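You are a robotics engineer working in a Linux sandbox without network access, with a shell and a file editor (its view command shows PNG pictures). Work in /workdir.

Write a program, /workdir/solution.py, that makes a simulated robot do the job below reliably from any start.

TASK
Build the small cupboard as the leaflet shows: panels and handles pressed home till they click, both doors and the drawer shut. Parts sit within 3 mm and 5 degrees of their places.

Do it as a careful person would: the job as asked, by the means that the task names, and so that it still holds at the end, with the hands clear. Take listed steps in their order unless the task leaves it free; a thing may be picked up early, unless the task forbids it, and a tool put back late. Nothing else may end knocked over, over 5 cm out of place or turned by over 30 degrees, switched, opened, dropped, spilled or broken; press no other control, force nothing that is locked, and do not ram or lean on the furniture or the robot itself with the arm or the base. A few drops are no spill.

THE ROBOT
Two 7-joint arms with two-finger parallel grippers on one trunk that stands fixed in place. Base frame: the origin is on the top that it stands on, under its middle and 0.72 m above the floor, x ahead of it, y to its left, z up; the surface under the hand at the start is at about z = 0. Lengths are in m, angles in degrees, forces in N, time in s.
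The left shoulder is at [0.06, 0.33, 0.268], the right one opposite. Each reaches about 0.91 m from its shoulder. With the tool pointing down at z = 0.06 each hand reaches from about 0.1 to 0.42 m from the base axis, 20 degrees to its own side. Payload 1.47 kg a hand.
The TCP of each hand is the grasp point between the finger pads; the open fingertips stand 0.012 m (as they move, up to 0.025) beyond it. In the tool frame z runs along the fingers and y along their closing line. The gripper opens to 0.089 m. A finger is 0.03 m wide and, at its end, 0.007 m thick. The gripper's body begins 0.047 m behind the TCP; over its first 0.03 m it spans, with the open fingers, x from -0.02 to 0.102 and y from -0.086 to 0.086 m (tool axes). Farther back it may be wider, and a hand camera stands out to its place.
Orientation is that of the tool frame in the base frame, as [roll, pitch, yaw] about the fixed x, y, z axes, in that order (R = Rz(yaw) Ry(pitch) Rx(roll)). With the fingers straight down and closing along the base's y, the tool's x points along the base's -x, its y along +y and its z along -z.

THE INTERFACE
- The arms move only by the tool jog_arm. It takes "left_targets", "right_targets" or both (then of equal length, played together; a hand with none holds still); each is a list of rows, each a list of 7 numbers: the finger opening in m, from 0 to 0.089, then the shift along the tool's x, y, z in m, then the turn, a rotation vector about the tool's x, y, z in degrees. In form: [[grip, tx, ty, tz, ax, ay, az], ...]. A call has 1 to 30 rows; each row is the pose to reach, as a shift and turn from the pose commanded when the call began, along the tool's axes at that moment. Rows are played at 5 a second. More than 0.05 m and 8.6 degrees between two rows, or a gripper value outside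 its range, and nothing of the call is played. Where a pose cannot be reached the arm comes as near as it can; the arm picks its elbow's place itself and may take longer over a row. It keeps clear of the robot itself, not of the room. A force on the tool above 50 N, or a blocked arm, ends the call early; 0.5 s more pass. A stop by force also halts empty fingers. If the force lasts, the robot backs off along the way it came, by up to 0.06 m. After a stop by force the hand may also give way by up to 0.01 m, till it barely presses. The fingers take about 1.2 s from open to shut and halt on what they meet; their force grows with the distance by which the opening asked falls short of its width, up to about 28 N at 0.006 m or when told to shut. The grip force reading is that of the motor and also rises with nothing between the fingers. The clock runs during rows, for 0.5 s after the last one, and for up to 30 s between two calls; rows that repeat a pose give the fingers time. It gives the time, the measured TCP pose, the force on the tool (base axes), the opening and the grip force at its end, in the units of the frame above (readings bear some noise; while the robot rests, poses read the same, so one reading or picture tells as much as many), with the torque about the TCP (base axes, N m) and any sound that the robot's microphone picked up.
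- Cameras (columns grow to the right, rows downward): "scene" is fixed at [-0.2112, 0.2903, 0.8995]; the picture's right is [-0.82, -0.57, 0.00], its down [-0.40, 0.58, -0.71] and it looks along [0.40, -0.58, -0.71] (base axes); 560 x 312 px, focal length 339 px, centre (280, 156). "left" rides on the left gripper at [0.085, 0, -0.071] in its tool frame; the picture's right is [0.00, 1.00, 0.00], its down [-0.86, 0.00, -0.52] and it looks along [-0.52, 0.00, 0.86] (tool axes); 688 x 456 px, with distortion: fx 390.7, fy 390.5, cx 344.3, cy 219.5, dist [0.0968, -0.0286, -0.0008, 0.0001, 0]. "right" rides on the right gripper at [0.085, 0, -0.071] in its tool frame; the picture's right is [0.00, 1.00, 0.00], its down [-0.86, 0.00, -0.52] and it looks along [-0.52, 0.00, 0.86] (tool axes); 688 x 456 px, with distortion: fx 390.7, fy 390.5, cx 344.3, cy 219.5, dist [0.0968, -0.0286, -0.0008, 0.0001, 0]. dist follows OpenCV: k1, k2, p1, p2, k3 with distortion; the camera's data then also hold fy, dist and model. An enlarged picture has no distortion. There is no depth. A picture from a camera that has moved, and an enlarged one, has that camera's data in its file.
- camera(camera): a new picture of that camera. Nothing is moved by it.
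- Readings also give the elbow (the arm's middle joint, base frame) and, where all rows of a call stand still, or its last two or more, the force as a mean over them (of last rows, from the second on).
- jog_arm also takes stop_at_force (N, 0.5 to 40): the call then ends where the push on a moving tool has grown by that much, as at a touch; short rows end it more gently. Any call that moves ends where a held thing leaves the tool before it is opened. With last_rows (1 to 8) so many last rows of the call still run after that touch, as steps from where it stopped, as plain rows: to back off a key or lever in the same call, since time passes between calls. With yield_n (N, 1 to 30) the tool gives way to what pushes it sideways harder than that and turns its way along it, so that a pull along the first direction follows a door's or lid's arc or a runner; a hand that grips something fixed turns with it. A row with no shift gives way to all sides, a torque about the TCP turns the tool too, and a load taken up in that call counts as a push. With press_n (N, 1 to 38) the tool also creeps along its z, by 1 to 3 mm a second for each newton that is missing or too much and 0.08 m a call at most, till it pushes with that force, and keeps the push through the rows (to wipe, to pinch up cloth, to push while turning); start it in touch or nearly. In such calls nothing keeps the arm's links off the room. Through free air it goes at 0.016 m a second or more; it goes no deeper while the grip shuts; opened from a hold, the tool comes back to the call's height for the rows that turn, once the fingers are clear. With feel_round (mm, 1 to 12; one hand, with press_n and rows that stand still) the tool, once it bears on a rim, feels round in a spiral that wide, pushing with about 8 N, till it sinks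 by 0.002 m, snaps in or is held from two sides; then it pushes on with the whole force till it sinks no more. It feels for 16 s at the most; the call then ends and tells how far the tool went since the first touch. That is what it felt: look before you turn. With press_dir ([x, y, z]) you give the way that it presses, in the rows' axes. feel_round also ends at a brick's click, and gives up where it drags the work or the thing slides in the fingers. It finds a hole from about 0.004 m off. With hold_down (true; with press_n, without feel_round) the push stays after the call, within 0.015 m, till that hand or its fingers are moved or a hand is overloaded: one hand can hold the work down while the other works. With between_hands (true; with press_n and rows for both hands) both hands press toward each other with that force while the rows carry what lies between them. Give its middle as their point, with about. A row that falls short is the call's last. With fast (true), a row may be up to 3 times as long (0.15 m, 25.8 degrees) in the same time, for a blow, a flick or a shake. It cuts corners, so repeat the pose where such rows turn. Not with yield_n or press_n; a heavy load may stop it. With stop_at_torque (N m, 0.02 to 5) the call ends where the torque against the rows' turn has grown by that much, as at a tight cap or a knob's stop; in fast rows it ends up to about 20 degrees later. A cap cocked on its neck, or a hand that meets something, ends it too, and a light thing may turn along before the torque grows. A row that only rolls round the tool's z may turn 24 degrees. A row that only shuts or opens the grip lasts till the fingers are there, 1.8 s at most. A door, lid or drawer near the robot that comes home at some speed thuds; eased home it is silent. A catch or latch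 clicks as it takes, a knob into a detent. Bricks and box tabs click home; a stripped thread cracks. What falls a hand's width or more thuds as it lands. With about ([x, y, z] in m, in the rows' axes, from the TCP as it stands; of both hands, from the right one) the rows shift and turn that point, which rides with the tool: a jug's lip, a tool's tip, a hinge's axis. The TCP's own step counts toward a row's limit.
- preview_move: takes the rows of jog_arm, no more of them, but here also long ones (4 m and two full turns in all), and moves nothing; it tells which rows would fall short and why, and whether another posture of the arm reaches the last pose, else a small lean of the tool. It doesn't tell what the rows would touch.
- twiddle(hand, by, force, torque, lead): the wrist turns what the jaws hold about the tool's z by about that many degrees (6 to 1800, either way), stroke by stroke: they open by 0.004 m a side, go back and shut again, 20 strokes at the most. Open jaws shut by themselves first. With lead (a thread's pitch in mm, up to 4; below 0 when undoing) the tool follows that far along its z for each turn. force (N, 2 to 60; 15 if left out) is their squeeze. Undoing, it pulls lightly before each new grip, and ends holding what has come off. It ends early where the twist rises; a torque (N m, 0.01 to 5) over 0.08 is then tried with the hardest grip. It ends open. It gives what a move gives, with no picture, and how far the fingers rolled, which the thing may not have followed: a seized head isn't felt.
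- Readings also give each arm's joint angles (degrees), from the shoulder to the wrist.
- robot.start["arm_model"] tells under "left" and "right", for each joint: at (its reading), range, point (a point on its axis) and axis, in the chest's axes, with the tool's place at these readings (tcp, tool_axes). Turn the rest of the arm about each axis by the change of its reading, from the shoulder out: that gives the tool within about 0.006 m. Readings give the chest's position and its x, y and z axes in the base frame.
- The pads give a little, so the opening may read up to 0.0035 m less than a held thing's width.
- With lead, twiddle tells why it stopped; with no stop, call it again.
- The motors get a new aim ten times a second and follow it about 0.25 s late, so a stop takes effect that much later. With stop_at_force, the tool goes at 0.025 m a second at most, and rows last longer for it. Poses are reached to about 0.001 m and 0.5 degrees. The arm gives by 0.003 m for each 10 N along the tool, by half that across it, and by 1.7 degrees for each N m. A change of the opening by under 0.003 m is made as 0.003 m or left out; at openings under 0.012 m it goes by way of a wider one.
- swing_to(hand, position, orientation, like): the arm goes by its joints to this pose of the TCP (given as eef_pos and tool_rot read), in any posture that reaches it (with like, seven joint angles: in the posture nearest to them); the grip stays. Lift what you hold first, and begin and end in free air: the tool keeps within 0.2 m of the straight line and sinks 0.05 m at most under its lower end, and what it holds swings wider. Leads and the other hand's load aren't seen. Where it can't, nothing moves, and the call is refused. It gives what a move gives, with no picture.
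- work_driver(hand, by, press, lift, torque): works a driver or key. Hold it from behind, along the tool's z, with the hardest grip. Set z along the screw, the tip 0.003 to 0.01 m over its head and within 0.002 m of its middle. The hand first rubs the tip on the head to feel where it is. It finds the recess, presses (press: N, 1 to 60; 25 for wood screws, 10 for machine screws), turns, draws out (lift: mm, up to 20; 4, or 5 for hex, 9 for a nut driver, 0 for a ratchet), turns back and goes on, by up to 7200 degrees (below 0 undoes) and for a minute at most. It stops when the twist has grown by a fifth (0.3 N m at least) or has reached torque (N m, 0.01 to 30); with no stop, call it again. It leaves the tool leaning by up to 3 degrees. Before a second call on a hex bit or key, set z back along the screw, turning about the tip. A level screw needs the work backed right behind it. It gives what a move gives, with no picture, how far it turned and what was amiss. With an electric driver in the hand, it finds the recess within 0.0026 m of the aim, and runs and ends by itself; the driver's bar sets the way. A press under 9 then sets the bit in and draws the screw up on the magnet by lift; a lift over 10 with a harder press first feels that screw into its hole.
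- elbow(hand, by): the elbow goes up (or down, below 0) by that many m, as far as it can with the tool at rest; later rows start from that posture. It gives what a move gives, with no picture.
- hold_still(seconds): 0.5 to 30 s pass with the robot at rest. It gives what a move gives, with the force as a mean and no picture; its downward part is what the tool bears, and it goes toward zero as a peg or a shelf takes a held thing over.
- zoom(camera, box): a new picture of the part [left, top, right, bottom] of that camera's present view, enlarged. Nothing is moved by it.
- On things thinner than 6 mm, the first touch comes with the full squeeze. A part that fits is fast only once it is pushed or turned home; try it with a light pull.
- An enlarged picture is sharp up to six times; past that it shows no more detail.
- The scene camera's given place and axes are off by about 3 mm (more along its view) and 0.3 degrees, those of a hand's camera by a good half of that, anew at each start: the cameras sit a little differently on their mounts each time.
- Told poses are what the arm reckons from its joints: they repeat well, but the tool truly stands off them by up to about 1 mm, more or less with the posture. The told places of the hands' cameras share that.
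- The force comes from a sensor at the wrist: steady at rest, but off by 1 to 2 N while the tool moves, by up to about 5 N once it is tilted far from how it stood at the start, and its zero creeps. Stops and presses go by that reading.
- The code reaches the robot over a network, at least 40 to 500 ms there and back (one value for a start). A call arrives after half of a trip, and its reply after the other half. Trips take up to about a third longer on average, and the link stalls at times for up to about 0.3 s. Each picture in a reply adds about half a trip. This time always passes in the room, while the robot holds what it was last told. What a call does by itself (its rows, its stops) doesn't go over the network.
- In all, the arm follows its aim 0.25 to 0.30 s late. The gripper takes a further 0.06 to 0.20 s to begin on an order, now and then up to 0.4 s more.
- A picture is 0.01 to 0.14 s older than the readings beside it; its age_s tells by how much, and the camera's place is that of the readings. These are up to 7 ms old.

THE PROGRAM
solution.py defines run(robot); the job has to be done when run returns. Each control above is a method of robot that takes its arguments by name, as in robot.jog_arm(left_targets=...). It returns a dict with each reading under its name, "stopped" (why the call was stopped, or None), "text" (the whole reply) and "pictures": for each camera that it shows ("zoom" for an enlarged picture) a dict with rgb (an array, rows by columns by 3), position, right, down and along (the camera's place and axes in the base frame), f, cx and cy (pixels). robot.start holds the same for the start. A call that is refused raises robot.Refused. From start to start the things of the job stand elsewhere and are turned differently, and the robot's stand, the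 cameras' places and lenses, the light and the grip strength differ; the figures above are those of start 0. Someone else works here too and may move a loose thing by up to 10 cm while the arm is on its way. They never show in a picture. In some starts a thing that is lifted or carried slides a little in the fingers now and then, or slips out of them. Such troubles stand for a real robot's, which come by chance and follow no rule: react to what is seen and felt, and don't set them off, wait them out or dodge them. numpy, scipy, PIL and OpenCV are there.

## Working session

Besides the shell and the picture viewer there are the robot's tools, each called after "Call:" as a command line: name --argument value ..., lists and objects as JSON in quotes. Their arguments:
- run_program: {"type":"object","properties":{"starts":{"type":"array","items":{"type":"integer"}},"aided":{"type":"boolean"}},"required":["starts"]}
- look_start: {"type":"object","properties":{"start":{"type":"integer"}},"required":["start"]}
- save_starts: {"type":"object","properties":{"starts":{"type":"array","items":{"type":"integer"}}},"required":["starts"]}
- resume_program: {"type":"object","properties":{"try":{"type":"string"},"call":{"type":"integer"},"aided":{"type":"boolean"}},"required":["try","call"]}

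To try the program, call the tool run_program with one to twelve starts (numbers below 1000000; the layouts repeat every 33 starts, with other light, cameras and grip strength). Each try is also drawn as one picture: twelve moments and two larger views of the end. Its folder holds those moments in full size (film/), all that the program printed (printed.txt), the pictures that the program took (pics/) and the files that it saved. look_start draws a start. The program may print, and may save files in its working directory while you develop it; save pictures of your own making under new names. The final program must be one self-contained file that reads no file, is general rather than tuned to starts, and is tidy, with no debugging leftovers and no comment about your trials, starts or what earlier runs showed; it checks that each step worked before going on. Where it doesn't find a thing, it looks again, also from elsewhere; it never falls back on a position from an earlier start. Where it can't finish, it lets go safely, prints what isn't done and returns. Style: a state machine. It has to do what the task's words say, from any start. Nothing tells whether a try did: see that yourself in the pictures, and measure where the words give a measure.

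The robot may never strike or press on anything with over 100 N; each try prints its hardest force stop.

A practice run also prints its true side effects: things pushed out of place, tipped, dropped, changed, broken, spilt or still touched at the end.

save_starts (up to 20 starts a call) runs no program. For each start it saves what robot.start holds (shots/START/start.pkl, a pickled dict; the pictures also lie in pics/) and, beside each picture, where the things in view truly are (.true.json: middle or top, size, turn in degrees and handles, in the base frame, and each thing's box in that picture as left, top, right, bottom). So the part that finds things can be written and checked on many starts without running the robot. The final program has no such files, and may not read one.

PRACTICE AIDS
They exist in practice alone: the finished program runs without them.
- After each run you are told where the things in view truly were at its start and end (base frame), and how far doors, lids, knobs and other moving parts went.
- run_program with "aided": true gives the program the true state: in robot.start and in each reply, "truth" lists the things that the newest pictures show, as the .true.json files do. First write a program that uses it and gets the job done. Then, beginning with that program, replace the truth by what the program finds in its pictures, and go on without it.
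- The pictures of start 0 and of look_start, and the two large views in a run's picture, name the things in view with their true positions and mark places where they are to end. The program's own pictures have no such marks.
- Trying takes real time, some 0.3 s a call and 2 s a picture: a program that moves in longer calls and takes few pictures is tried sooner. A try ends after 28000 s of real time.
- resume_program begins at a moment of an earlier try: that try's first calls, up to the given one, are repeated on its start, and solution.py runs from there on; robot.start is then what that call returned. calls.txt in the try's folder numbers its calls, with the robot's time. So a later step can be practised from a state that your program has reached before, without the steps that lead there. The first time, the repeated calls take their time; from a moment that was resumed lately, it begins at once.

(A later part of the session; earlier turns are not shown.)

```bash
cd /workdir; cat src/04_parts.py src/05_vision.py
```

```text
# ---------------------------------------------------------------- the parts

@dataclass
class Grasp:
    """Where the tool stands on a part, and the part's width between the fingers."""
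    tool: np.ndarray
    width: float
    opening: float
    cost: float


def grasps(point, down, closing, width, bite, tilts=(0,), cost=0.0, room=24):
    """Grasps at a point of a part (mm). The fingers come along `down`, tilted about their closing
    line and `room` wider than the part, and their tips pass the point by `bite`."""
    upright = frame(np.array(point) * MM, np.array([np.cross(closing, down), closing, down]).T)
    width *= MM
    result = []
    for flip, tilt in product((0, 180), tilts):
        slope = np.tan(np.radians(tilt))
        aside = np.clip(bite * (1 / slope - slope) / 2, -8, 8) if tilt else 0
        corner = shift(15.5 * MM * np.sign(tilt), 0, -fingertips(width))
        tool = upright @ turn("z", flip) @ shift(-aside * MM, 0, bite * MM) @ turn("y", tilt) @ corner
        result.append(Grasp(tool, width, min(width + room * MM, WIDE), cost + abs(tilt) / 25))
    return result


class Kind:
    """A kind of thing: its shape, its grasps, and the turns that leave it the same."""

    def __init__(self, name, shape, holds=(), twins=()):
        self.name, self.shape, self.twins = name, shape, [np.eye(4), *twins]
        self.grasps = [g for g in holds if clearance(moved(hand_solids(g.opening), g.tool), shape.solids) > 0]

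    def rests(self):
        """The ways in which it can lie steadily on the table."""
        solids = self.shape.solids
        centre = np.average(solids[:, :3], 0, np.prod(solids[:, 12:15] + solids[:, 15:], 1))
        points, result = self.shape.extent, []
        for *normal, offset in ConvexHull(points).equations:
            rest = shift(z=-offset) @ frame(rotation=Rotation.align_vectors([-UP], [normal])[0].as_matrix())
            placed, middle = apply(rest, points), apply(rest, centre)
            sides = ConvexHull(placed[placed[:, 2] < 0.7 * MM, :2], qhull_options="QJ").equations
            steady = -np.max(sides @ [*middle[:2], 1]) > 0.15 * middle[2]
            if steady and all(rest[2, :3] @ (other @ twin)[2, :3] < 0.985 for other in result for twin in self.twins):
                result.append(rest)
        return result


X, Y, Z = np.eye(3)
BOTH = (-1, 1)
LEANS = (0, -25, 25, -45, 45)
HALF_TURN = [turn("z", 180)]


def slots(back, side):
    return ([hole(s * back, 52, 22, 8.3, 2.85) for s in BOTH]
            + [hole(s * 82, t * side, 22, 2.85, 8.3) for s in BOTH for t in BOTH])


def panel(name, half, height, tabs):
    shape = Shape(box(half, 5, (0, height)), box(15, 2.5, (height - 1, height + 8)),
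                  *[box((s * tabs - 8, s * tabs + 8), 2.5, (-8, 1)) for s in BOTH])
    holds = grasps((0, 0, height), -Z, Y, 10, 34, LEANS[:3])
    holds += [g for s in BOTH for g in grasps((28 * s, 0, height), -Z, Y, 10, 30, LEANS, cost=0.8, room=16)]
    holds += [g for s in BOTH for g in grasps((0, 0, height + 17), s * Y, X, 30, 3.7, cost=3)]
    return Kind(name, shape, holds, HALF_TURN)


def door(name, s):
    """A door whose hinge is towards s times x."""
    shape = Shape(box((-42 * s, 37 * s), 5, (0, 93.4)), box((-42 * s, -35.7 * s), 5, (92, 99.4)),
                  box((1.2 * s, 37 * s), 5, (92, 99.4)), box((32 * s, 42 * s), 5, (0, 99.4), bevel=4.9),
                  rod((37 * s, 0, -7.5), (37 * s, 0, 1), 3), rod((37 * s, 0, 98), (37 * s, 0, 107), 3),
                  box(32, (-5.3, -4), (10, 78), "pink", 0.2), pitch=3)
    holds = grasps((0, 0, 99.4), -Z, Y, 10, 36, LEANS[:3])
    holds += [g for t in BOTH for g in grasps((0, 0, 75), t * Y, X, 84, 3.7, (0, -45, 45), cost=3)]
    return Kind(name, shape, holds)


def yellow(*arguments):
    return box(*arguments, "yellow", 0.5)


PLINTH = Kind("plinth", Shape(box(90, 60, (0, 22)), box(16, (-47.5, -43.5), (21, 27)), *slots(56, 28),
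                              *[hole(s * 80, -53, 22, 3.3, 3.3) for s in BOTH]))
SHELF = Kind("shelf", Shape(box(90, 60, (0, 22)), box(6, (-33, 40), (21, 30)), *slots(36, 17)),
             grasps((0, 0, 26), -Z, X, 12, 3, LEANS[:3]))
TOP = Kind("top", Shape(box(90, 60, (0, 14)), box(50, 11, (13, 24)), yellow(86, (-60.7, -59), (4, 10)),
                        *[rod((s * 40, 0, 20), (s * 40, 0, 32), 3.8) for s in BOTH]),
           grasps((0, 0, 19), -Z, Y, 22, 4, LEANS[:3]))
PLAIN_BOARD = Kind("board", Shape(box(90, 60, (0, 20))), (), HALF_TURN)
TALL_BACK = panel("tall back", 87, 100, 56)
TALL_SIDE = panel("tall side", 45.5, 100, 28)
LOW_BACK = panel("low back", 87, 55, 36)
LOW_SIDE = panel("low side", 45.5, 55, 17)
LEFT_DOOR, RIGHT_DOOR = door("left door", -1), door("right door", 1)
CLIP = Kind("door handle",
            Shape(yellow(18, 8.1, (13, 18)), *[yellow(18, (5.4 * s, 8.1 * s), (0, 14)) for s in BOTH],
                  yellow(15, (-23, -19), (0, 5.3)), *[yellow((11 * s, 15 * s), (-22, -7), (0, 5.3)) for s in BOTH],
                  pitch=2),
            grasps((0, 0, 12), -Z, Y, 16.2, 5, LEANS)
            + [g for down in (-Z, Z, -Y, Y) for g in grasps((0, 0, 9), down, X, 36, 6, LEANS, cost=1)]
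            + [g for s in BOTH for g in grasps((-10 * s, 0, 13), s * X, Y, 16.2, 6, LEANS, cost=1)])
HANDLE = Kind("carrying handle",
              Shape(rod((-33, 0, 34.2), (33, 0, 34.2), 6, "yellow"),
                    *[rod((40 * s, 0, 0), (40 * s, 0, 10.5), 9, "yellow") for s in BOTH],
                    *[rod((40 * s, 0, 10), (40 * s, 0, 28), 5.9, "yellow") for s in BOTH],
                    *[rod((41 * s, 0, 25), (31 * s, 0, 35), 5.6, "yellow") for s in BOTH], pitch=2),
              grasps((0, 0, 34.2), -Z, Y, 12, 9, LEANS[:3])
              + [g for s in BOTH for _, down, closing in [turn("x", 7.2 * s)[:3, :3].T]
                 for g in grasps((0, 0, 34.2), s * down, closing, 12, 4.8, LEANS[:3], room=16)],
              HALF_TURN)
DRAWER = Kind("drawer",
              Shape(box(87, (0, 8), (0, 54.3)), box(76, (7, 104.5), (0, 12), bevel=2),
                    box(75, (102, 104.5), (0, 52)), *[box((73.5 * s, 76 * s), (7, 103.5), (0, 52)) for s in BOTH],
                    yellow(25.5, (-19.5, -14), (25, 30.5)),
                    *[yellow((20 * s, 25.5 * s), (-18, 1), (25, 30.5)) for s in BOTH]),
              grasps((0, 4, 43), -Z, Y, 8, 10.5, LEANS[:3], room=16)
              + [g for down in (-Z, Z, Y) for g in grasps((0, -12, 28), down, X, 51, 6, (0, -45, 45), cost=3)])
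LEAFLET = Kind("leaflet", Shape(box(210, (0, 3), (0, 282), "paper"), pitch=12))
LEAFLET_REST = turn("x", -20)

POCKETS = [(TALL_BACK, 0, 110), (TALL_SIDE, -62, 55), (TALL_SIDE, 62, 55), (LEFT_DOOR, -62, 0),
           (RIGHT_DOOR, 62, 0), (LOW_BACK, 0, -55), (LOW_SIDE, -62, -110), (LOW_SIDE, 62, -110)]
POCKETS = [(kind, mm(x, y, 16)) for kind, x, y in POCKETS]
RACKED = [kind for kind, _ in POCKETS]
INSERT = Kind("insert", Shape(box(122.8, 128.6, (0, 8), "grey"), *[
    piece.moved(shift(*pocket[:2, 3])) for kind, pocket in POCKETS for half in [kind.shape.bounds[1, 0] / MM]
    for piece in (box(half + 6.5, 12, (7, 26.4), "grey"), hole(0, 0, 26.4, half + 1.3, 6.4, "grey"))], pitch=8))


def joined(members, pitch=4.0):
    """One shape of several (kind, frame) pairs."""
    return Shape(*[piece.moved(T) for kind, T in members for piece in kind.shape.pieces], pitch=pitch)


FULL_RACK = Kind("rack", joined([(INSERT, np.eye(4))] + POCKETS, pitch=6))


# ---------------------------------------------------------------- pictures and edge fitting

class View:
    """An enlarged picture with its camera. `blind` marks where the robot itself is in the way."""

    def __init__(self, picture, lens, fingers, others):
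        self.rgb = np.asarray(picture["rgb"])
        self.told = frame(picture["position"], np.array([picture[k] for k in ("right", "down", "along")]).T)
        self.focal = picture["f"]
        self.centre = np.array([picture["cx"], picture["cy"]]) - 0.5
        self.size = np.array(self.rgb.shape[1::-1])
        self.lens = lens
        if lens.balance is None:
            black = self.rgb[self.cover(fingers[:4], -1.5 * MM)]
            black = black[black.sum(1) <= np.median(black.sum(1))].mean(0) + 1
            lens.balance = black.mean() / black
        r, g, b = cv2.split(cv2.GaussianBlur((self.rgb * lens.balance).astype(np.float32), (0, 0), 0.8))
        self.features = cv2.merge([0.3 * np.log((r + g + b) / 3 + 8), (g - r) / (g + r + 8), (b - g) / (b + g + 8)])
        plain = cv2.medianBlur(np.uint8(np.hypot(self.features[..., 1], self.features[..., 2]) < 0.09), 5)
        plain = cv2.dilate(plain, np.ones((9, 9))) > 0
        self.blind = (self.cover(fingers, 2 * MM) & plain) | self.cover(others, 10 * MM)

    @property
    def pose(self):
        return self.told @ twist(self.lens.mount)

    def project(self, points, pose=None):
        local = apply(inverse(self.pose if pose is None else pose), points)
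        return self.centre + self.focal * local[..., :2] / np.maximum(local[..., 2:], 1e-3)

    def on_plane(self, pixels, height):
        """Where the rays through these pixels meet a level plane."""
        pose = self.pose
        rays = np.insert((np.asarray(pixels, float) - self.centre) / self.focal, 2, 1, axis=-1) @ pose[:3, :3].T
        return pose[:3, 3] + rays * (height - pose[2, 3]) / np.minimum(rays[..., 2:], -1e-3)

    def shows(self, points, margin=4):
        """Which points lie within the picture and clear of the robot."""
        pixels = self.project(points)
        inside = np.all((pixels >= margin) & (pixels <= self.size - 1 - margin), axis=-1)
        x, y = np.moveaxis(np.clip(pixels, 0, self.size - 1).astype(int), -1, 0)
        return inside & ~self.blind[y, x]

    def sample(self, image, pixels):
        x, y = np.moveaxis(np.asarray(pixels, np.float32), -1, 0)
        return cv2.remap(image, x, y, cv2.INTER_LINEAR, borderMode=cv2.BORDER_REPLICATE)

    def cover(self, solids, grow=0.0):
        """The pixels that these solids cover."""
        mask = np.zeros(self.rgb.shape[:2], np.uint8)
        pose, signs = self.pose, corners_of(np.array([[-1] * 3, [1] * 3]))
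        for solid in solids:
            corners = solid[:3] + signs * (solid[12:15] + solid[15] + grow) @ solid[3:12].reshape(3, 3)
            if np.all((corners - pose[:3, 3]) @ pose[:3, 2] > 5 * MM):
                cv2.fillConvexPoly(mask, cv2.convexHull(np.int32(self.project(corners, pose))), 1)
        return mask > 0

    def grain(self, point):
        """The size of a pixel at the distance of a point."""
        return np.linalg.norm(point - self.told[:3, 3]) / self.focal


def likeness(colour, features):
    """From -1 for pixels that are clearly not of a colour to 1 for those that clearly are."""
    _, green, blue = np.moveaxis(features, -1, 0)
    if colour == "yellow":
        margin = np.minimum(np.minimum(1.6 * green - blue - 0.09, -0.19 - blue), 0.01 - green)
    elif colour == "pink":
        margin = np.minimum(-0.08 - green, blue)
    elif colour == "grey":
        margin = 0.07 - np.hypot(1.5 * green + 0.02, blue + 0.02)
    elif colour == "paper":
        return -likeness("wood", features)
    elif colour == "wood":
        margin = np.minimum(np.minimum(-0.015 - green, -0.06 - blue), blue + 0.28)
    else:
        margin = green - 0.025
    return np.clip(margin / 0.025, -1, 1)


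def hidden(points, eye, solids, shrink=0.7 * MM, colours=None):
    """Which points lie in or behind the boxes of these (shape, pose) pairs, or those of their own colour."""
    result = np.zeros(len(points), bool)
    for shape, pose in solids:
        start = apply(inverse(pose), points)[:, None]
        way = apply(inverse(pose), eye).reshape(-1, 1, 3) - start
        way = np.where(np.abs(way) < 1e-9, 1e-9, way)
        a, b = (shape.boxes[:, 0] + shrink - start) / way, (shape.boxes[:, 1] - shrink - start) / way
        near, far = np.minimum(a, b).max(2), np.maximum(a, b).min(2)
        alike = True if colours is None else colours[:, None] == shape.box_colour
        result |= np.any((near < far) & (far > 0) & (near < 1) & alike, axis=1)
    return result


def outline(shape, pose, eye, others=()):
    """The edge points that show from `eye`: their indices, places and outward directions."""
    local_eye = apply(inverse(pose), eye)
    sight = unit(local_eye - shape.point)
    outward = unit(np.cross(shape.tangent, sight))
    facing_a, facing_b = np.sum(shape.face_a * sight, 1), np.sum(shape.face_b * sight, 1)
    is_box = shape.form == "box"
    outward[is_box & (np.sum(outward * (shape.face_a + shape.face_b), 1) < 0)] *= -1
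    shows = np.where(is_box, facing_a * facing_b < 0, (shape.form == "rod") | (facing_a > 0.2))
    shows &= np.abs(np.sum(shape.tangent * sight, 1)) < 0.97
    place = shape.point + outward * shape.radius[:, None]
    beside = place + outward * 1.2 * MM
    own = [(shape, np.eye(4))]
    shows &= ~hidden(place, local_eye, own)
    shows &= (shape.form == "hole") | ~hidden(beside + sight, beside - sight, own, 0, shape.colour)
    shows &= ~hidden(apply(pose, beside), eye, others)
    index = np.flatnonzero(shows)
    return index, place[index], outward[index]


def find_edges(view, shape, pose, reach, others):
    """Searches across the expected outline, `reach` to either side, for the true one.

    Gives the outline's points, the pixels found for them, the outline's normals in the picture
    (scaled to metres) and the number of points that were looked for.
    """
    eye = view.pose[:3, 3]
    index, place, outward = outline(shape, pose, eye, others)
    world = apply(pose, place)
    keep = view.shows(world)
    index, place, outward, world = index[keep], place[keep], outward[keep], world[keep]
    if len(index) < 3:
        return place[:0], np.zeros((0, 2)), np.zeros((0, 2)), 0
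    pixels = view.project(world)
    along = unit(view.project(apply(pose, place + shape.tangent[index] * 0.1 * MM)) - pixels)
    across = view.project(apply(pose, place + outward * 0.1 * MM)) - pixels
    across = unit(across - along * np.sum(across * along, 1, keepdims=True))
    scale = ((world - eye) @ view.pose[:3, 2]) / view.focal
    half = int(np.ceil(reach / np.median(scale))) + 5
    steps = np.arange(-half, half + 1.0)
    line = pixels[:, None] + across[:, None] * steps[:, None]
    profile = np.mean([view.sample(view.features, line + along[:, None] * t) for t in (-3, -1.5, 0, 1.5, 3)], 0)
    strength = np.linalg.norm(profile[:, 2:] - profile[:, :-2], axis=2)
    ours = np.zeros(profile.shape[:2], bool)
    for colour in set(shape.colour[index]):
        ours |= (shape.colour[index] == colour)[:, None] & (likeness(colour, profile) > -1)
    ours = np.roll(ours, 3, 1)[:, 1:-1]
    score = strength * np.where(ours, 1, 0.15) * np.exp(-0.5 * (steps[1:-1] * scale[:, None] / reach) ** 2)
    score[:, 1:-1] *= (strength[:, 1:-1] >= strength[:, 2:]) & (strength[:, 1:-1] >= strength[:, :-2])
    best = 3 + np.argmax(score[:, 3:-3], 1)
    rows = np.arange(len(best))
    before, peak, after = (strength[rows, best + k] for k in (-1, 0, 1))
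    offset = steps[best + 1] + 0.5 * (before - after) / np.minimum(before - 2 * peak + after, -1e-6)
    good = score[rows, best] > 0.02
    found = pixels + across * offset[:, None]
    return place[good], found[good], (across * scale[:, None])[good], len(index)


ON_TABLE = (1, 1, 0, 0, 0, 1)
FREE = (1, 1, 1, 1, 1, 1)


def fit(shape, pose, views, others=(), freedom=ON_TABLE, axes=None, reaches=(4, 2, 1, 0.6), calibrate=False):
    """Moves a shape until its outline lies on the edges in the pictures.

    `freedom` tells how far it may plausibly shift along and turn about `axes` (level ones through its
    middle, if none are given), 1 standing for 20 mm or 10 degrees. With `calibrate` the camera's mount
    is fitted as well. Gives the pose and the share of the outline that was found.
    """
    axes = frame(apply(pose, shape.middle)) if axes is None else axes
    spread = np.array(freedom) * np.repeat([20 * MM, np.radians(10)], 3)
    loose = np.flatnonzero(spread)
    mount = views[0].lens.mount
    mount_spread = np.repeat([1.5 * MM, np.radians(0.2)], 3)
    x = np.r_[np.zeros(len(loose)), mount / mount_spread if calibrate else []]

    def placed(x):
        v = np.zeros(6)
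        v[loose] = x[:len(loose)] * spread[loose]
        return axes @ twist(v) @ inverse(axes) @ pose

    def misses(x):
        T = placed(x)
        cameras = [v.told @ twist(x[-6:] * mount_spread) if calibrate else v.pose for v in views]
        return np.concatenate([np.sum((v.project(apply(T, place), camera) - found) * normal, 1)
                               for v, camera, (place, found, normal, _) in zip(views, cameras, edges)])

    def costs(x):
        m = misses(x) / tolerance
        return np.r_[np.sign(m) * np.sqrt(np.log1p(m * m)), 3 * x * min(1, 0.3 * MM / tolerance)]

    for reach in reaches:
        edges = [find_edges(v, shape, placed(x), reach * MM, others) for v in views]
        if sum(len(e[0]) for e in edges) < 8:
            return pose, 0.0
        tolerance = max(0.4 * reach, 0.25) * MM
        x = least_squares(costs, x, method="lm", max_nfev=25 * len(x), xtol=1e-5, ftol=1e-5).x
        if calibrate:
            mount[:] = x[-6:] * mount_spread
    distance = np.linalg.norm(axes[:3, 3] - views[0].told[:3, 3])
    return placed(x), np.sum(np.abs(misses(x)) < max(reaches[-1] * MM, distance / 350)) / sum(e[3] for e in edges)


def refit(shape, pose, views, others, freedom, changes, axes=None):
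    """The best of several fits, begun from the pose changed about `axes` in one way after the other."""
    axes = frame(apply(pose, shape.middle)) if axes is None else axes
    best = (pose, 0.0)
    for change in changes:
        start = axes @ change @ inverse(axes) @ pose
        best = max(best, fit(shape, start, views, others, freedom, axes), key=lambda pair: pair[1])
        if best[1] > 0.85:
            break
    return best


def agreement(shape, pose, views, others=()):
    """How well the pictures show the shape's colours and dark holes where they should be, from -1 to 1."""
    seen = {}
    for view in views:
        eye, world = view.pose[:3, 3], apply(pose, shape.skin)
        keep = view.shows(world) & ~hidden(world + unit(eye - world) * 0.3 * MM, eye, [(shape, pose), *others], 0)
        if keep.any():
            pixels = view.project(world[keep])[None]
            features = view.sample(view.features, pixels)[0]
            around = view.sample(cv2.medianBlur(view.rgb[..., 1], 2 * int(9 * MM / view.grain(world[0])) + 3), pixels)[0]
            darker = np.clip(8 * (0.75 - view.sample(view.rgb[..., 1], pixels)[0] / (around + 1.0)), -1, 1)
            for colour in set(shape.skin_colour[keep]):
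                values = darker if colour == "dark" else likeness(colour, features)
                seen.setdefault(colour, []).extend(values[shape.skin_colour[keep] == colour])
    shares = [(np.mean(values), min(len(values), 12)) for values in seen.values()]
    unmarked = len(seen) == 1 < len(set(shape.skin_colour))
    return np.average([s for s, _ in shares], weights=[n for _, n in shares]) * (1 - 0.4 * unmarked) if seen else 0.0


def ground(low, high, cell):
    """A grid of points on the table."""
    x, y = np.meshgrid(*[np.arange(a, b + cell / 2, cell) for a, b in zip(low, high)])
    return np.dstack([x, y, 0 * x])


def evidence(views, colour, points, known=()):
    """How far the pictures speak for a colour at a grid of points, leaving out what the known solids cover."""
    total = weight = np.zeros(points.shape[:2], np.float32)
    for view in views:
        usable = np.pad(~(view.blind | view.cover(known, 2 * MM))[1:-1, 1:-1], 1).astype(np.float32)
        pixels = view.project(points)
        counts = view.sample(usable, pixels)
        total, weight = total + counts * view.sample(likeness(colour, view.features), pixels), weight + counts
    return total / np.maximum(weight, 1)


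def search(shape, rest, views, region, known=(), count=3):
    """The places within a convex region of the table where the colours in the pictures best match the
    shape as seen from above, each with its score."""
    solids = moved(shape.solids, rest)
    extent = apply(rest, shape.extent)
    middle, height = (extent.min(0) + extent.max(0)) / 2 * [1, 1, 0], extent[:, 2].max()
    radius = np.linalg.norm((extent - middle)[:, :2], axis=1).max()
    cell = np.clip(radius / 20, 2.5 * MM, 8 * MM)
    half = np.ones(2) * (int(radius / cell) + 5) * cell
    patch, table = ground(-half, half, cell), ground(region.min(0) - radius, region.max(0) + radius, cell)
    top, colours = np.zeros(patch.shape[:2]), np.full(patch.shape[:2], "", object)
    names = np.array([p.colour for p in shape.pieces if p.form != "hole"], object)
    for z in np.linspace(0, height, 25)[1:] - 0.5 * MM:
        apart = distances((patch + middle + z * UP).reshape(-1, 3), solids).reshape(*top.shape, -1)
        inside = apart.min(2) < max(0.5 * MM, height / 100)
        top[inside], colours[inside] = np.ceil(z / height * 6) * height / 6, names[apart.argmin(2)][inside]
    seen = cache(lambda colour, z: evidence(views, colour, table + z * UP, known))
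    layers, main = [], names[0]
    for colour in set(colours[top > 0]):
        share = (colours == colour) / (np.sum(colours == colour) + 30)
        layers += [(seen(colour, z), share * (top == z)) for z in set(top[colours == colour])]
    away = cv2.distanceTransform(np.uint8(top == 0), cv2.DIST_L2, 3)
    ring = (away > 1) & (away < 4)
    layers.append((-np.minimum(seen(main, 0.0), seen(main, np.median(top[top > 0]))), ring / ring.sum()))
    weight = sum(kernel.sum() for _, kernel in layers)
    yaws = np.arange(0, 360, 10 if radius < 0.06 else 5)
    scores = np.zeros((len(yaws), *table.shape[:2]), np.float32)
    for (k, yaw), (image, kernel) in product(enumerate(yaws), layers):
        spin = cv2.getRotationMatrix2D((len(patch) // 2,) * 2, -float(yaw), 1)
        scores[k] += cv2.filter2D(image, -1, cv2.warpAffine(np.float32(kernel / weight), spin, kernel.shape),
                                  borderType=cv2.BORDER_CONSTANT)
    scores[:, np.max(np.insert(table[..., :2], 2, 1, axis=2) @ ConvexHull(region).equations.T, 2) > 0] = -1
    result = []
    for _ in range(count):
        k, i, j = np.unravel_index(np.argmax(scores), scores.shape)
        result.append((scores[k, i, j], flat(*table[i, j, :2], yaws[k]) @ frame(-middle) @ rest))
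        near = np.linalg.norm(table - table[i, j], axis=2) < 0.6 * radius
        scores[np.abs(wrap(yaws - yaws[k]))[:, None, None] * near < 45 * near] = -1
    return result
```

```bash
cd /workdir; cat src/06_world.py src/07_sight.py
```

```text
# ---------------------------------------------------------------- the room, and moving about in it

MAST = solids_of(rod((0, 0, -50), (0, 0, 20), 45),
                 *[rod((-20 * k, 0, 100 * k), (-20 * k - 35, 0, 100 * k + 175), 28) for k in range(7)])
TABLE = solids_of(box(2000, 2000, (-500, 0)))
OPEN = 0.03


@dataclass(eq=False)
class Thing:
    """Something on the table. `pocket` is its frame in the insert while it stands there."""
    kind: Kind
    pose: np.ndarray
    pocket: np.ndarray = None
    lost: bool = False
    seen_by: Arm = None

    @property
    def solids(self):
        return moved(self.kind.shape.solids, self.pose)

    @property
    def corners(self):
        return apply(self.pose, self.kind.shape.corners)

    @property
    def middle(self):
        return apply(self.pose, self.kind.shape.middle)


@dataclass
class Load:
    """A thing in the hand; `seat` is its frame in the tool's, `origin` where it was taken from."""
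    thing: Thing
    grasp: Grasp
    seat: np.ndarray
    origin: np.ndarray


def looking(target, distance, azimuth, tilt=31.15):
    """The tool's pose for a camera that looks at the target from the given side."""
    camera = frame(target) @ turn("z", azimuth) @ turn("y", tilt) @ shift(z=distance)
    return camera @ turn("x", 180) @ turn("z", 90) @ inverse(CAMERA)


def around(arm, azimuth, distance):
    """A point on the table, by its bearing and distance from an arm's base."""
    return apply(flat(*arm.shoulder[:2], azimuth), (distance, 0, 0))


class World:
    """The arms and the things around them. Plans and makes moves that touch nothing."""

    def __init__(self, robot):
        self.arms = self.left, self.right = Arm(robot, "left"), Arm(robot, "right")
        self.things = []
        self.fixed = TABLE
        self.floor = 0.27
        self.random = np.random.default_rng(0)
        self.parked = {}
        for arm, azimuth in zip(self.arms, (150, -150)):
            self.parked[arm] = arm.postures(frame(around(arm, azimuth, 0.38) + 0.3 * UP) @ turn("z", azimuth + 180) @ DOWN)[0]

    def other(self, arm):
        return self.left if arm is self.right else self.right

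    def standing(self, without=()):
        held = [arm.load.thing for arm in self.arms if arm.load]
        return [thing for thing in self.things if not thing.lost and thing not in (*without, *held)]

    def obstacles(self, arm, without=(), planning=False):
        """All that an arm has to avoid. For planning, the other arm counts as parked."""
        other = self.other(arm)
        joints = self.parked[other] if planning else other.joints
        robot = np.vstack([MAST, other.links(joints), moved(other.hand(), other.frames(joints)[7])])
        return np.vstack([self.fixed, grown(robot, SELF_GAP), *[thing.solids for thing in self.standing(without)]])

    def view(self, arm, points=None):
        other = self.other(arm)
        fingers = np.vstack([moved(finger_solids(each.width), each.pose) for each in (arm, other)])
        bodies = [MAST, arm.links(arm.joints)[:3], other.links(other.joints), moved(PALM, other.pose)]
        return View(arm.picture(points), arm.lens, fingers, np.vstack(bodies))

    def follow(self, arm, poses, hand, obstacles, like=None):
        """Joint angles that take the arm through these poses in one posture with its links clear, or None."""
        choices = cache(lambda k: arm.postures(poses[k]))
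        for first in choices(0)[:12] if like is None else nearest(choices(0), like, 60)[:6]:
            chain = [first]
            while len(chain) < len(poses) and len(following := nearest(choices(len(chain)), chain[-1], 45)):
                chain.append(following[0])
            if len(chain) == len(poses) and arm.fits(np.array(chain), hand, obstacles):
                return chain
        return None

    def way_out(self, arm, pose, joints, obstacles):
        """Poses that lead from a pose up, and away from a shoulder, till the hand is in the open; and the
        posture there."""
        hand, poses = arm.hand(), [pose]
        away = min([(pose[:3, 3] - each.shoulder) * [1, 1, 0] for each in self.arms], key=np.linalg.norm)
        for _ in range(14):
            solids = moved(hand, poses[-1])
            low, room = lowest(solids) < self.floor, clearance(solids, obstacles)
            if not low and room > OPEN and arm.fits(joints, hand, obstacles, 2):
                break
            ways = (UP, unit(away)) if low or np.linalg.norm(away) > 0.25 else (unit(away), UP)
            for following in (frame(0.025 * way) @ poses[-1] for way in ways):
                if (clearance(moved(hand, following), obstacles) > min(room - MM, 3 * MM)
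                        and (chain := self.follow(arm, [following], hand, obstacles, joints))):
                    poses, joints = poses + [following], chain[0]
                    break
            else:
                break
        return poses, joints

    def route(self, arm, end, obstacles):
        """Postures through which the arm can swing to the given one. Except close to the two ends, the
        hand stays above all low things and well away from the others."""
        hand, start = arm.hand(), arm.joints
        ends = arm.frames(np.array([start, end]))[7]
        lows = [lowest(moved(hand, pose)) for pose in ends]
        caution = next((c for c in (1.6, 1.2, 0.8) if arm.fits(np.array([start, end]), hand, obstacles, c + 0.2)), 0.3)

        def free(a, b):
            joints = np.linspace(a, b, int(np.max(np.abs(b - a) / [3, 3, 3, 3, 5, 5, 10])) + 2)[1:]
            tools = arm.frames(joints)[7]
            away = np.linalg.norm(tools[:, None, :3, 3] - ends[:, :3, 3], axis=2)
            solids = grown(moved(hand, tools), np.repeat(np.minimum(0.3 * away.min(1), 0.8 * OPEN), len(hand)))
            tools[:, 2, 3] -= np.minimum(self.floor, np.min(lows + 0.4 * away, 1)) - 0.015
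            return (lowest(moved(hand, tools)) > 0 and clearance(solids, obstacles, MM) > 0
                    and arm.fits(joints, hand, obstacles, caution))

        trees = [[start]], [[end]]
        tips = [tree[0] for tree in trees]
        for attempt in range(300):
            if len(tips) == 2 and free(tips[0][-1], tips[1][-1]):
                stops, way = tips[0] + tips[1][::-1], [start]
                while len(stops) > 1:
                    stops = stops[next((k for k in range(len(stops) - 1, 1, -1) if free(stops[0], stops[k])), 1):]
                    way.append(stops[0])
                return way
            detour = self.random.normal([0, -1, 0, 0, 0, 0, 0], [1, 0.7, 0.7, 1, 1, 1, 1]) * min(8 + attempt, 45)
            target = np.clip(start + self.random.uniform() * (end - start) + detour, *arm.limits)
            tips = []
            for tree in trees:
                branch = min(tree, key=lambda branch: np.abs(branch[-1] - target).sum())
                steps = (branch[-1] + share * (target - branch[-1]) for share in (1, 0.5, 0.2))
                if (step := next((step for step in steps if free(branch[-1], step)), None)) is not None:
                    tree.append(branch + [step])
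                    tips.append(tree[-1])
        raise Trouble(f"the {arm.side} arm finds no free way")

    def travel(self, arm, goal, like=None, alone=True):
        """Takes the hand to the goal: straight if that is near and free, else up, over and down."""
        if alone:
            self.park(self.other(arm))
        obstacles, hand = self.obstacles(arm), arm.hand()
        distance, angle = gap(arm.aim, goal)
        if distance < 0.16 and angle < 35 and (like is None or np.abs(like - arm.joints).max() < 45):
            way = line(arm.aim, goal)
            if clearance(moved(hand, way), obstacles) > 0.004 and self.follow(arm, way, hand, obstacles, arm.joints):
                return arm.slide(goal)
        if not (chain := self.follow(arm, [goal], hand, obstacles, like)):
            raise Trouble(f"the {arm.side} arm cannot get there")
        coming, end = self.way_out(arm, goal, chain[0], obstacles)
        if leaving := self.way_out(arm, arm.aim, arm.joints, obstacles)[0][1:]:
            arm.trace(leaving)
        for joints in self.route(arm, end, obstacles)[1:]:
            arm.swing(joints, coming[-1] if joints is end else None)
        return arm.trace(coming[-2::-1]) if len(coming) > 1 else None

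    def park(self, arm):
        """Puts an arm aside, if need be after the other one."""
        if np.abs(arm.joints - self.parked[arm]).max() > 20:
            for mover in (arm, self.other(arm), arm):
                with suppress(Trouble):
                    self.travel(mover, mover.frames(self.parked[mover])[7], self.parked[mover], alone=False)
                    if mover is arm:
                        return
            raise Trouble(f"the {arm.side} arm cannot get out of the way")


# ---------------------------------------------------------------- finding things

BOARDS = (PLINTH, SHELF, TOP)
ROUGH = (6, 3, 2)
CELL = 10 * MM


def square(centre, half):
    return centre[:2] + half * np.array(list(product(BOTH, BOTH)))


class Sight(World):
    """Finds the things with the hand cameras and keeps track of them."""

    def __init__(self, robot):
        super().__init__(robot)
        self.table = self.bare = self.insert = self.cupboard = None

    def overview(self, height=0.6, offset=0):
        """Pictures of the whole table within reach, from above."""
        views = []
        for arm, azimuth in ((self.left, 15), (self.left, -40), (self.right, 45), (self.right, -5), (self.right, -55)):
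            with suppress(Trouble):
                arm.grip(0)
                self.travel(arm, looking(around(arm, azimuth + offset, 0.4), height, azimuth + offset, -3))
                views.append(self.view(arm))
        if not views:
            raise Trouble("the table cannot be looked over")
        return views

    def map_room(self, views):
        """Finds the table's outline, its bare wood and the leaflet."""
        grid = ground((-0.3, -1.1), (1.1, 0.9), CELL / 2)
        wood = cv2.morphologyEx(np.uint8(evidence(views, "wood", grid) > 0.5), cv2.MORPH_OPEN, np.ones((7, 7)))
        hull = ConvexHull(grid[wood > 0][:, :2])
        self.table = hull.points[hull.vertices]
        inland = np.max(np.insert(grid[..., :2], 2, 1, axis=2) @ hull.equations.T, 2) < -0.04
        self.bare = grid[::2, ::2], wood[::2, ::2]
        white = np.uint8((evidence(views, "grey", grid) > 0) & inland)
        found = [(0.3, None)]
        for contour in cv2.findContours(white, cv2.RETR_EXTERNAL, cv2.CHAIN_APPROX_SIMPLE)[0]:
            ring = np.array([grid[i, j] for j, i in cv2.approxPolyDP(cv2.convexHull(contour), 3, True)[:, 0]])
            for a, b in zip(ring, np.roll(ring, -1, 0)):
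                if np.linalg.norm(b - a) > 0.3 and np.cross(b - a, a)[2] > 0:
                    guess = flat(*(a + b)[:2] / 2, np.degrees(np.arctan2(*(b - a)[1::-1]))) @ LEAFLET_REST
                    found.append(fit(LEAFLET.shape, guess, views, reaches=(24, 12, 6, 4))[::-1])
        leaflet = max(found, key=lambda pair: pair[0])[1]
        wall = self.table[:, 0].max() / MM + 30
        self.fixed = np.vstack([TABLE, solids_of(box((wall, wall + 500), 2000, (0, 2000)))])
        if leaflet is not None:
            self.things.append(Thing(LEAFLET, leaflet))
            back = leaflet @ shift(z=0.282) @ turn("x", 40)
            self.fixed = np.vstack([self.fixed, moved(solids_of(box(210, (0, 3), (-282, 0))), back)])
            self.floor = 0.15

    def candidates(self, kinds, views, region, without=(), count=3, rests=None, reaches=(4, 2, 1, 0.6)):
        """The likeliest things of these kinds in a region of the table, the best first, each with its merit."""
        standing = self.standing(without)
        known = np.vstack([MAST] + [thing.solids for thing in standing])
        others = [(thing.kind.shape, thing.pose) for thing in standing]
        doubt = 0.03 if all(view.lens.calibrated for view in views) else 0.2
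        found = []
        for kind in kinds:
            guesses = [guess for rest in rests or kind.rests()
                       for guess in search(kind.shape, rest, views, region, known, count)]
            for score, guess in sorted(guesses, key=lambda pair: -pair[0])[:2 * count]:
                if score > 0.3:
                    pose, share = fit(kind.shape, guess, views, others, (1, 1, doubt, 0, 0, 1), reaches=reaches)
                    merit = (score + share + agreement(kind.shape, pose, views, others)) / 3
                    found.append((merit, Thing(kind, shift(z=(guess - pose)[2, 3]) @ pose)))
        return sorted(found, key=lambda pair: -pair[0])

    def count(self, kind):
        return sum(thing.kind is kind for thing in self.things)

    def survey(self, attempt):
        """Looks the table over, and tells the names of the parts that are still missing."""
        views = self.overview(0.6 - 0.04 * attempt, 12 * attempt * (-1) ** attempt)
        if not self.count(LEAFLET):
            self.map_room(views)
        upright = [np.eye(4)]
        if self.insert is None:
            for merit, rack in self.candidates([FULL_RACK], views, self.table, (), 2, upright, ROUGH)[:1]:
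                if merit > 0.5:
                    self.insert = Thing(INSERT, rack.pose)
                    self.things += [self.insert] + [Thing(kind, rack.pose @ pocket, pocket) for kind, pocket in POCKETS]
        for kind, number in ((DRAWER, 1), (HANDLE, 1), (CLIP, 2)):
            if self.count(kind) < number:
                rests = None if attempt or kind is HANDLE else upright
                for merit, thing in self.candidates([kind], views, self.table, (), 4 * number, rests, ROUGH):
                    if merit > 0.48 and self.count(kind) < number and self.vacant(thing):
                        self.things.append(thing)
        boards = []
        for merit, board in self.candidates([PLAIN_BOARD], views, self.table, (), 10, upright, ROUGH):
            if merit > 0.45 and self.vacant(board):
                self.things.append(board)
                boards.append(board)
        for board in boards:
            kinds = [kind for kind in BOARDS if not self.count(kind)]
            with suppress(Trouble):
                if kinds:
                    self.recognise(board, kinds, upright)
        self.things = [thing for thing in self.things if thing.kind is not PLAIN_BOARD]
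        self.cupboard = next((thing for thing in self.things if thing.kind is PLINTH), None)
        grid, bare = self.bare
        for thing in self.things:
            if thing.kind.grasps and thing.pocket is None:
                bare[distances(grid.reshape(-1, 3), thing.solids).min(1).reshape(bare.shape) < 0.03] = 1
        wanted = [*RACKED, *BOARDS, DRAWER, HANDLE, CLIP, CLIP]
        return sorted({kind.name for kind in wanted if self.count(kind) < wanted.count(kind)})

    def vacant(self, thing):
        return all(clearance(thing.solids, other.solids) > -3 * MM for other in self.standing([thing]))

    def vantages(self, thing, arms=None, distance=None):
        """Arms and poses for a close look at a thing from its four sides, the easiest first."""
        corners = thing.corners
        target = np.r_[thing.middle[:2], max(corners[:, 2].max() - 0.03, 0.01)]
        distance = distance or np.clip(0.14 + 0.8 * np.ptp(corners[:, :2], axis=0).max(), 0.2, 0.31)
        found = []
        for arm, side in product(arms or self.arms, (20, 110, 200, 290)):
            obstacles, hand = self.obstacles(arm, planning=True), arm.hand() if arm.load else hand_solids(WIDE)
            for tilt, lower in ((31.15, 0), (12, 0), (45, 0.02), (45, 0.12)):
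                pose = looking(target, distance + lower, yaw_of(thing.pose) + side, tilt)
                chain = clearance(moved(hand, pose), obstacles) > 0.02 and self.follow(arm, [pose], hand, obstacles)
                if chain:
                    effort = np.abs(chain[0] - arm.joints).max() / 200 + strain(chain[0]) + (tilt != 31.15)
                    found.append((effort + (side % 180 < 90), arm, pose, chain[0]))
                    break
        return [entry[1:] for entry in sorted(found, key=lambda entry: entry[0])]

    def go_looking(self, arm, pose, joints):
        if not arm.load:
            arm.grip(WIDE)
        self.travel(arm, pose, joints)

    def look(self, arm, pose, joints, points=None):
        self.go_looking(arm, pose, joints)
        return self.view(arm, points)

    def recognise(self, thing, kinds, rests=None):
        """Looks at a thing from one side after the other, until it is plain what it is and how it lies."""
        views, region = [], square(thing.middle, 0.03)
        for arm, pose, joints in self.vantages(thing)[:3]:
            views.append(self.look(arm, pose, joints, apply(frame(thing.middle), 1.3 * (thing.corners - thing.middle))))
            found = self.candidates(kinds, views, region, [thing], 2, rests, (5, 2.5, 1.2))
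            if not found or found[0][0] < 0.5:
                break
            merit, best = found[0]
            rivals = [m for m, t in found[1:] if t.kind is not best.kind or not same(t.kind, t.pose, best.pose)]
            if merit > max(0.68, 0.05 + max(rivals, default=0)):
                thing.kind, thing.pose, thing.lost = best.kind, best.pose, False
                return
        raise Trouble(f"the {kinds[0].name} is not recognised")

    def calibrate(self, arm):
        """Finds how the camera sits on its mount, from pictures of one thing from all sides."""
        if not arm.lens.calibrated:
            options = [(self.vantages(thing, [arm]), thing) for thing in self.standing() if
                       thing is self.cupboard or thing.kind in BOARDS]
            vantages, thing = max(options, key=lambda option: (min(len(option[0]), 3), option[1] is self.cupboard))
            vantages.sort(key=lambda vantage: vantage[2][6])
            views = [self.look(*vantage, thing.corners) for vantage in vantages]
            if len(views) > 1:
                pose, share = fit(thing.kind.shape, thing.pose, views, self.blockers(thing),
                                  reaches=(8, 5, 3, 2, 1, 0.6), calibrate=True)
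                if share < 0.6:
                    arm.lens.mount[:] = 0
                    self.find(thing)
                    raise Trouble(f"the {thing.kind.name} is not where it was")
                thing.pose, thing.seen_by = pose, arm
            arm.lens.calibrated = True

    def blockers(self, *without):
        """The things that may hide others, with what the hands hold."""
        return ([(thing.kind.shape, thing.pose) for thing in self.standing(without)]
                + [(arm.load.thing.kind.shape, arm.pose @ arm.load.seat) for arm in self.arms
                   if arm.load and arm.load.thing not in without])

    def observe(self, thing, arm):
        """Fits a thing to a new picture from where the hand is, and tells whether it was there."""
        margin = 0.003 if thing.seen_by else 0.015
        view = self.view(arm, thing.corners + margin * unit(thing.corners - thing.middle))
        others = self.blockers(thing)
        if thing.pocket is None:
            shifts = [mm(x, y) for x, y in product((0, -6, 6), repeat=2)]
            pose, share = refit(thing.kind.shape, thing.pose, [view], others, ON_TABLE, shifts)
        else:
            upright = min((self.insert.pose @ thing.pocket @ twin for twin in (np.eye(4), *HALF_TURN)),
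                          key=lambda pose: gap(pose, thing.pose)[1])
            leans = [turn("x", lean) for lean in (0, -3.5, 3.5, -7, 7)]
            pose, share = refit(thing.kind.shape, upright, [view], others, (0.2, 0.1, 0, 0.5, 0, 0.15), leans, upright)
        seen = share > 0.5 and agreement(thing.kind.shape, pose, [view], others) > 0.35
        if seen:
            self.note(thing, pose, arm)
        return seen

    def note(self, thing, pose, arm=None):
        """Takes a new pose for a thing, and for what stands in its pockets."""
        for other in self.things:
            if thing is self.insert and other.pocket is not None:
                other.pose = pose @ inverse(thing.pose) @ other.pose
        thing.pose, thing.seen_by, thing.lost = pose, arm, False

    def inspect(self, thing, arm):
        """Measures where a thing stands with this arm's camera."""
        for vantage in self.vantages(thing, [arm])[:2]:
            self.go_looking(*vantage)
            if self.observe(thing, arm):
                return
        self.find(thing)
        raise Trouble(f"the {thing.kind.name} was not where it had been")

    def find(self, thing):
        """Searches for a thing that is not where it was: close by first, then over the whole table."""
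        last = thing.pose
        near = last[:3, 3] * [1, 1, 0]
        thing.lost, thing.pocket, thing.seen_by = True, None, None
        for attempt in range(4):
            if attempt < 2:
                spot = Thing(PLAIN_BOARD, flat(*near[:2], 45 * attempt))
                views = [self.look(*vantage) for vantage in self.vantages(spot, distance=0.45)[:2]]
            else:
                views = self.overview(0.68 - 0.04 * attempt, 12 * (attempt - 2))
            region = square(near, 0.25) if attempt < 2 else self.table
            for merit, found in self.candidates([thing.kind], views, region, (), 3, None, ROUGH)[:3]:
                if merit > 0.45:
                    thing.pose, thing.lost = found.pose, False
                    with suppress(Trouble):
                        return self.recognise(thing, [thing.kind])
                    thing.pose, thing.lost = last, True
        raise Trouble(f"the {thing.kind.name} is not to be found")


def same(kind, a, b):
    """Whether two poses put a part in about the same place."""
    return any(distance < 0.01 and angle < 20 for distance, angle in (gap(a @ twin, b) for twin in kind.twins))
```

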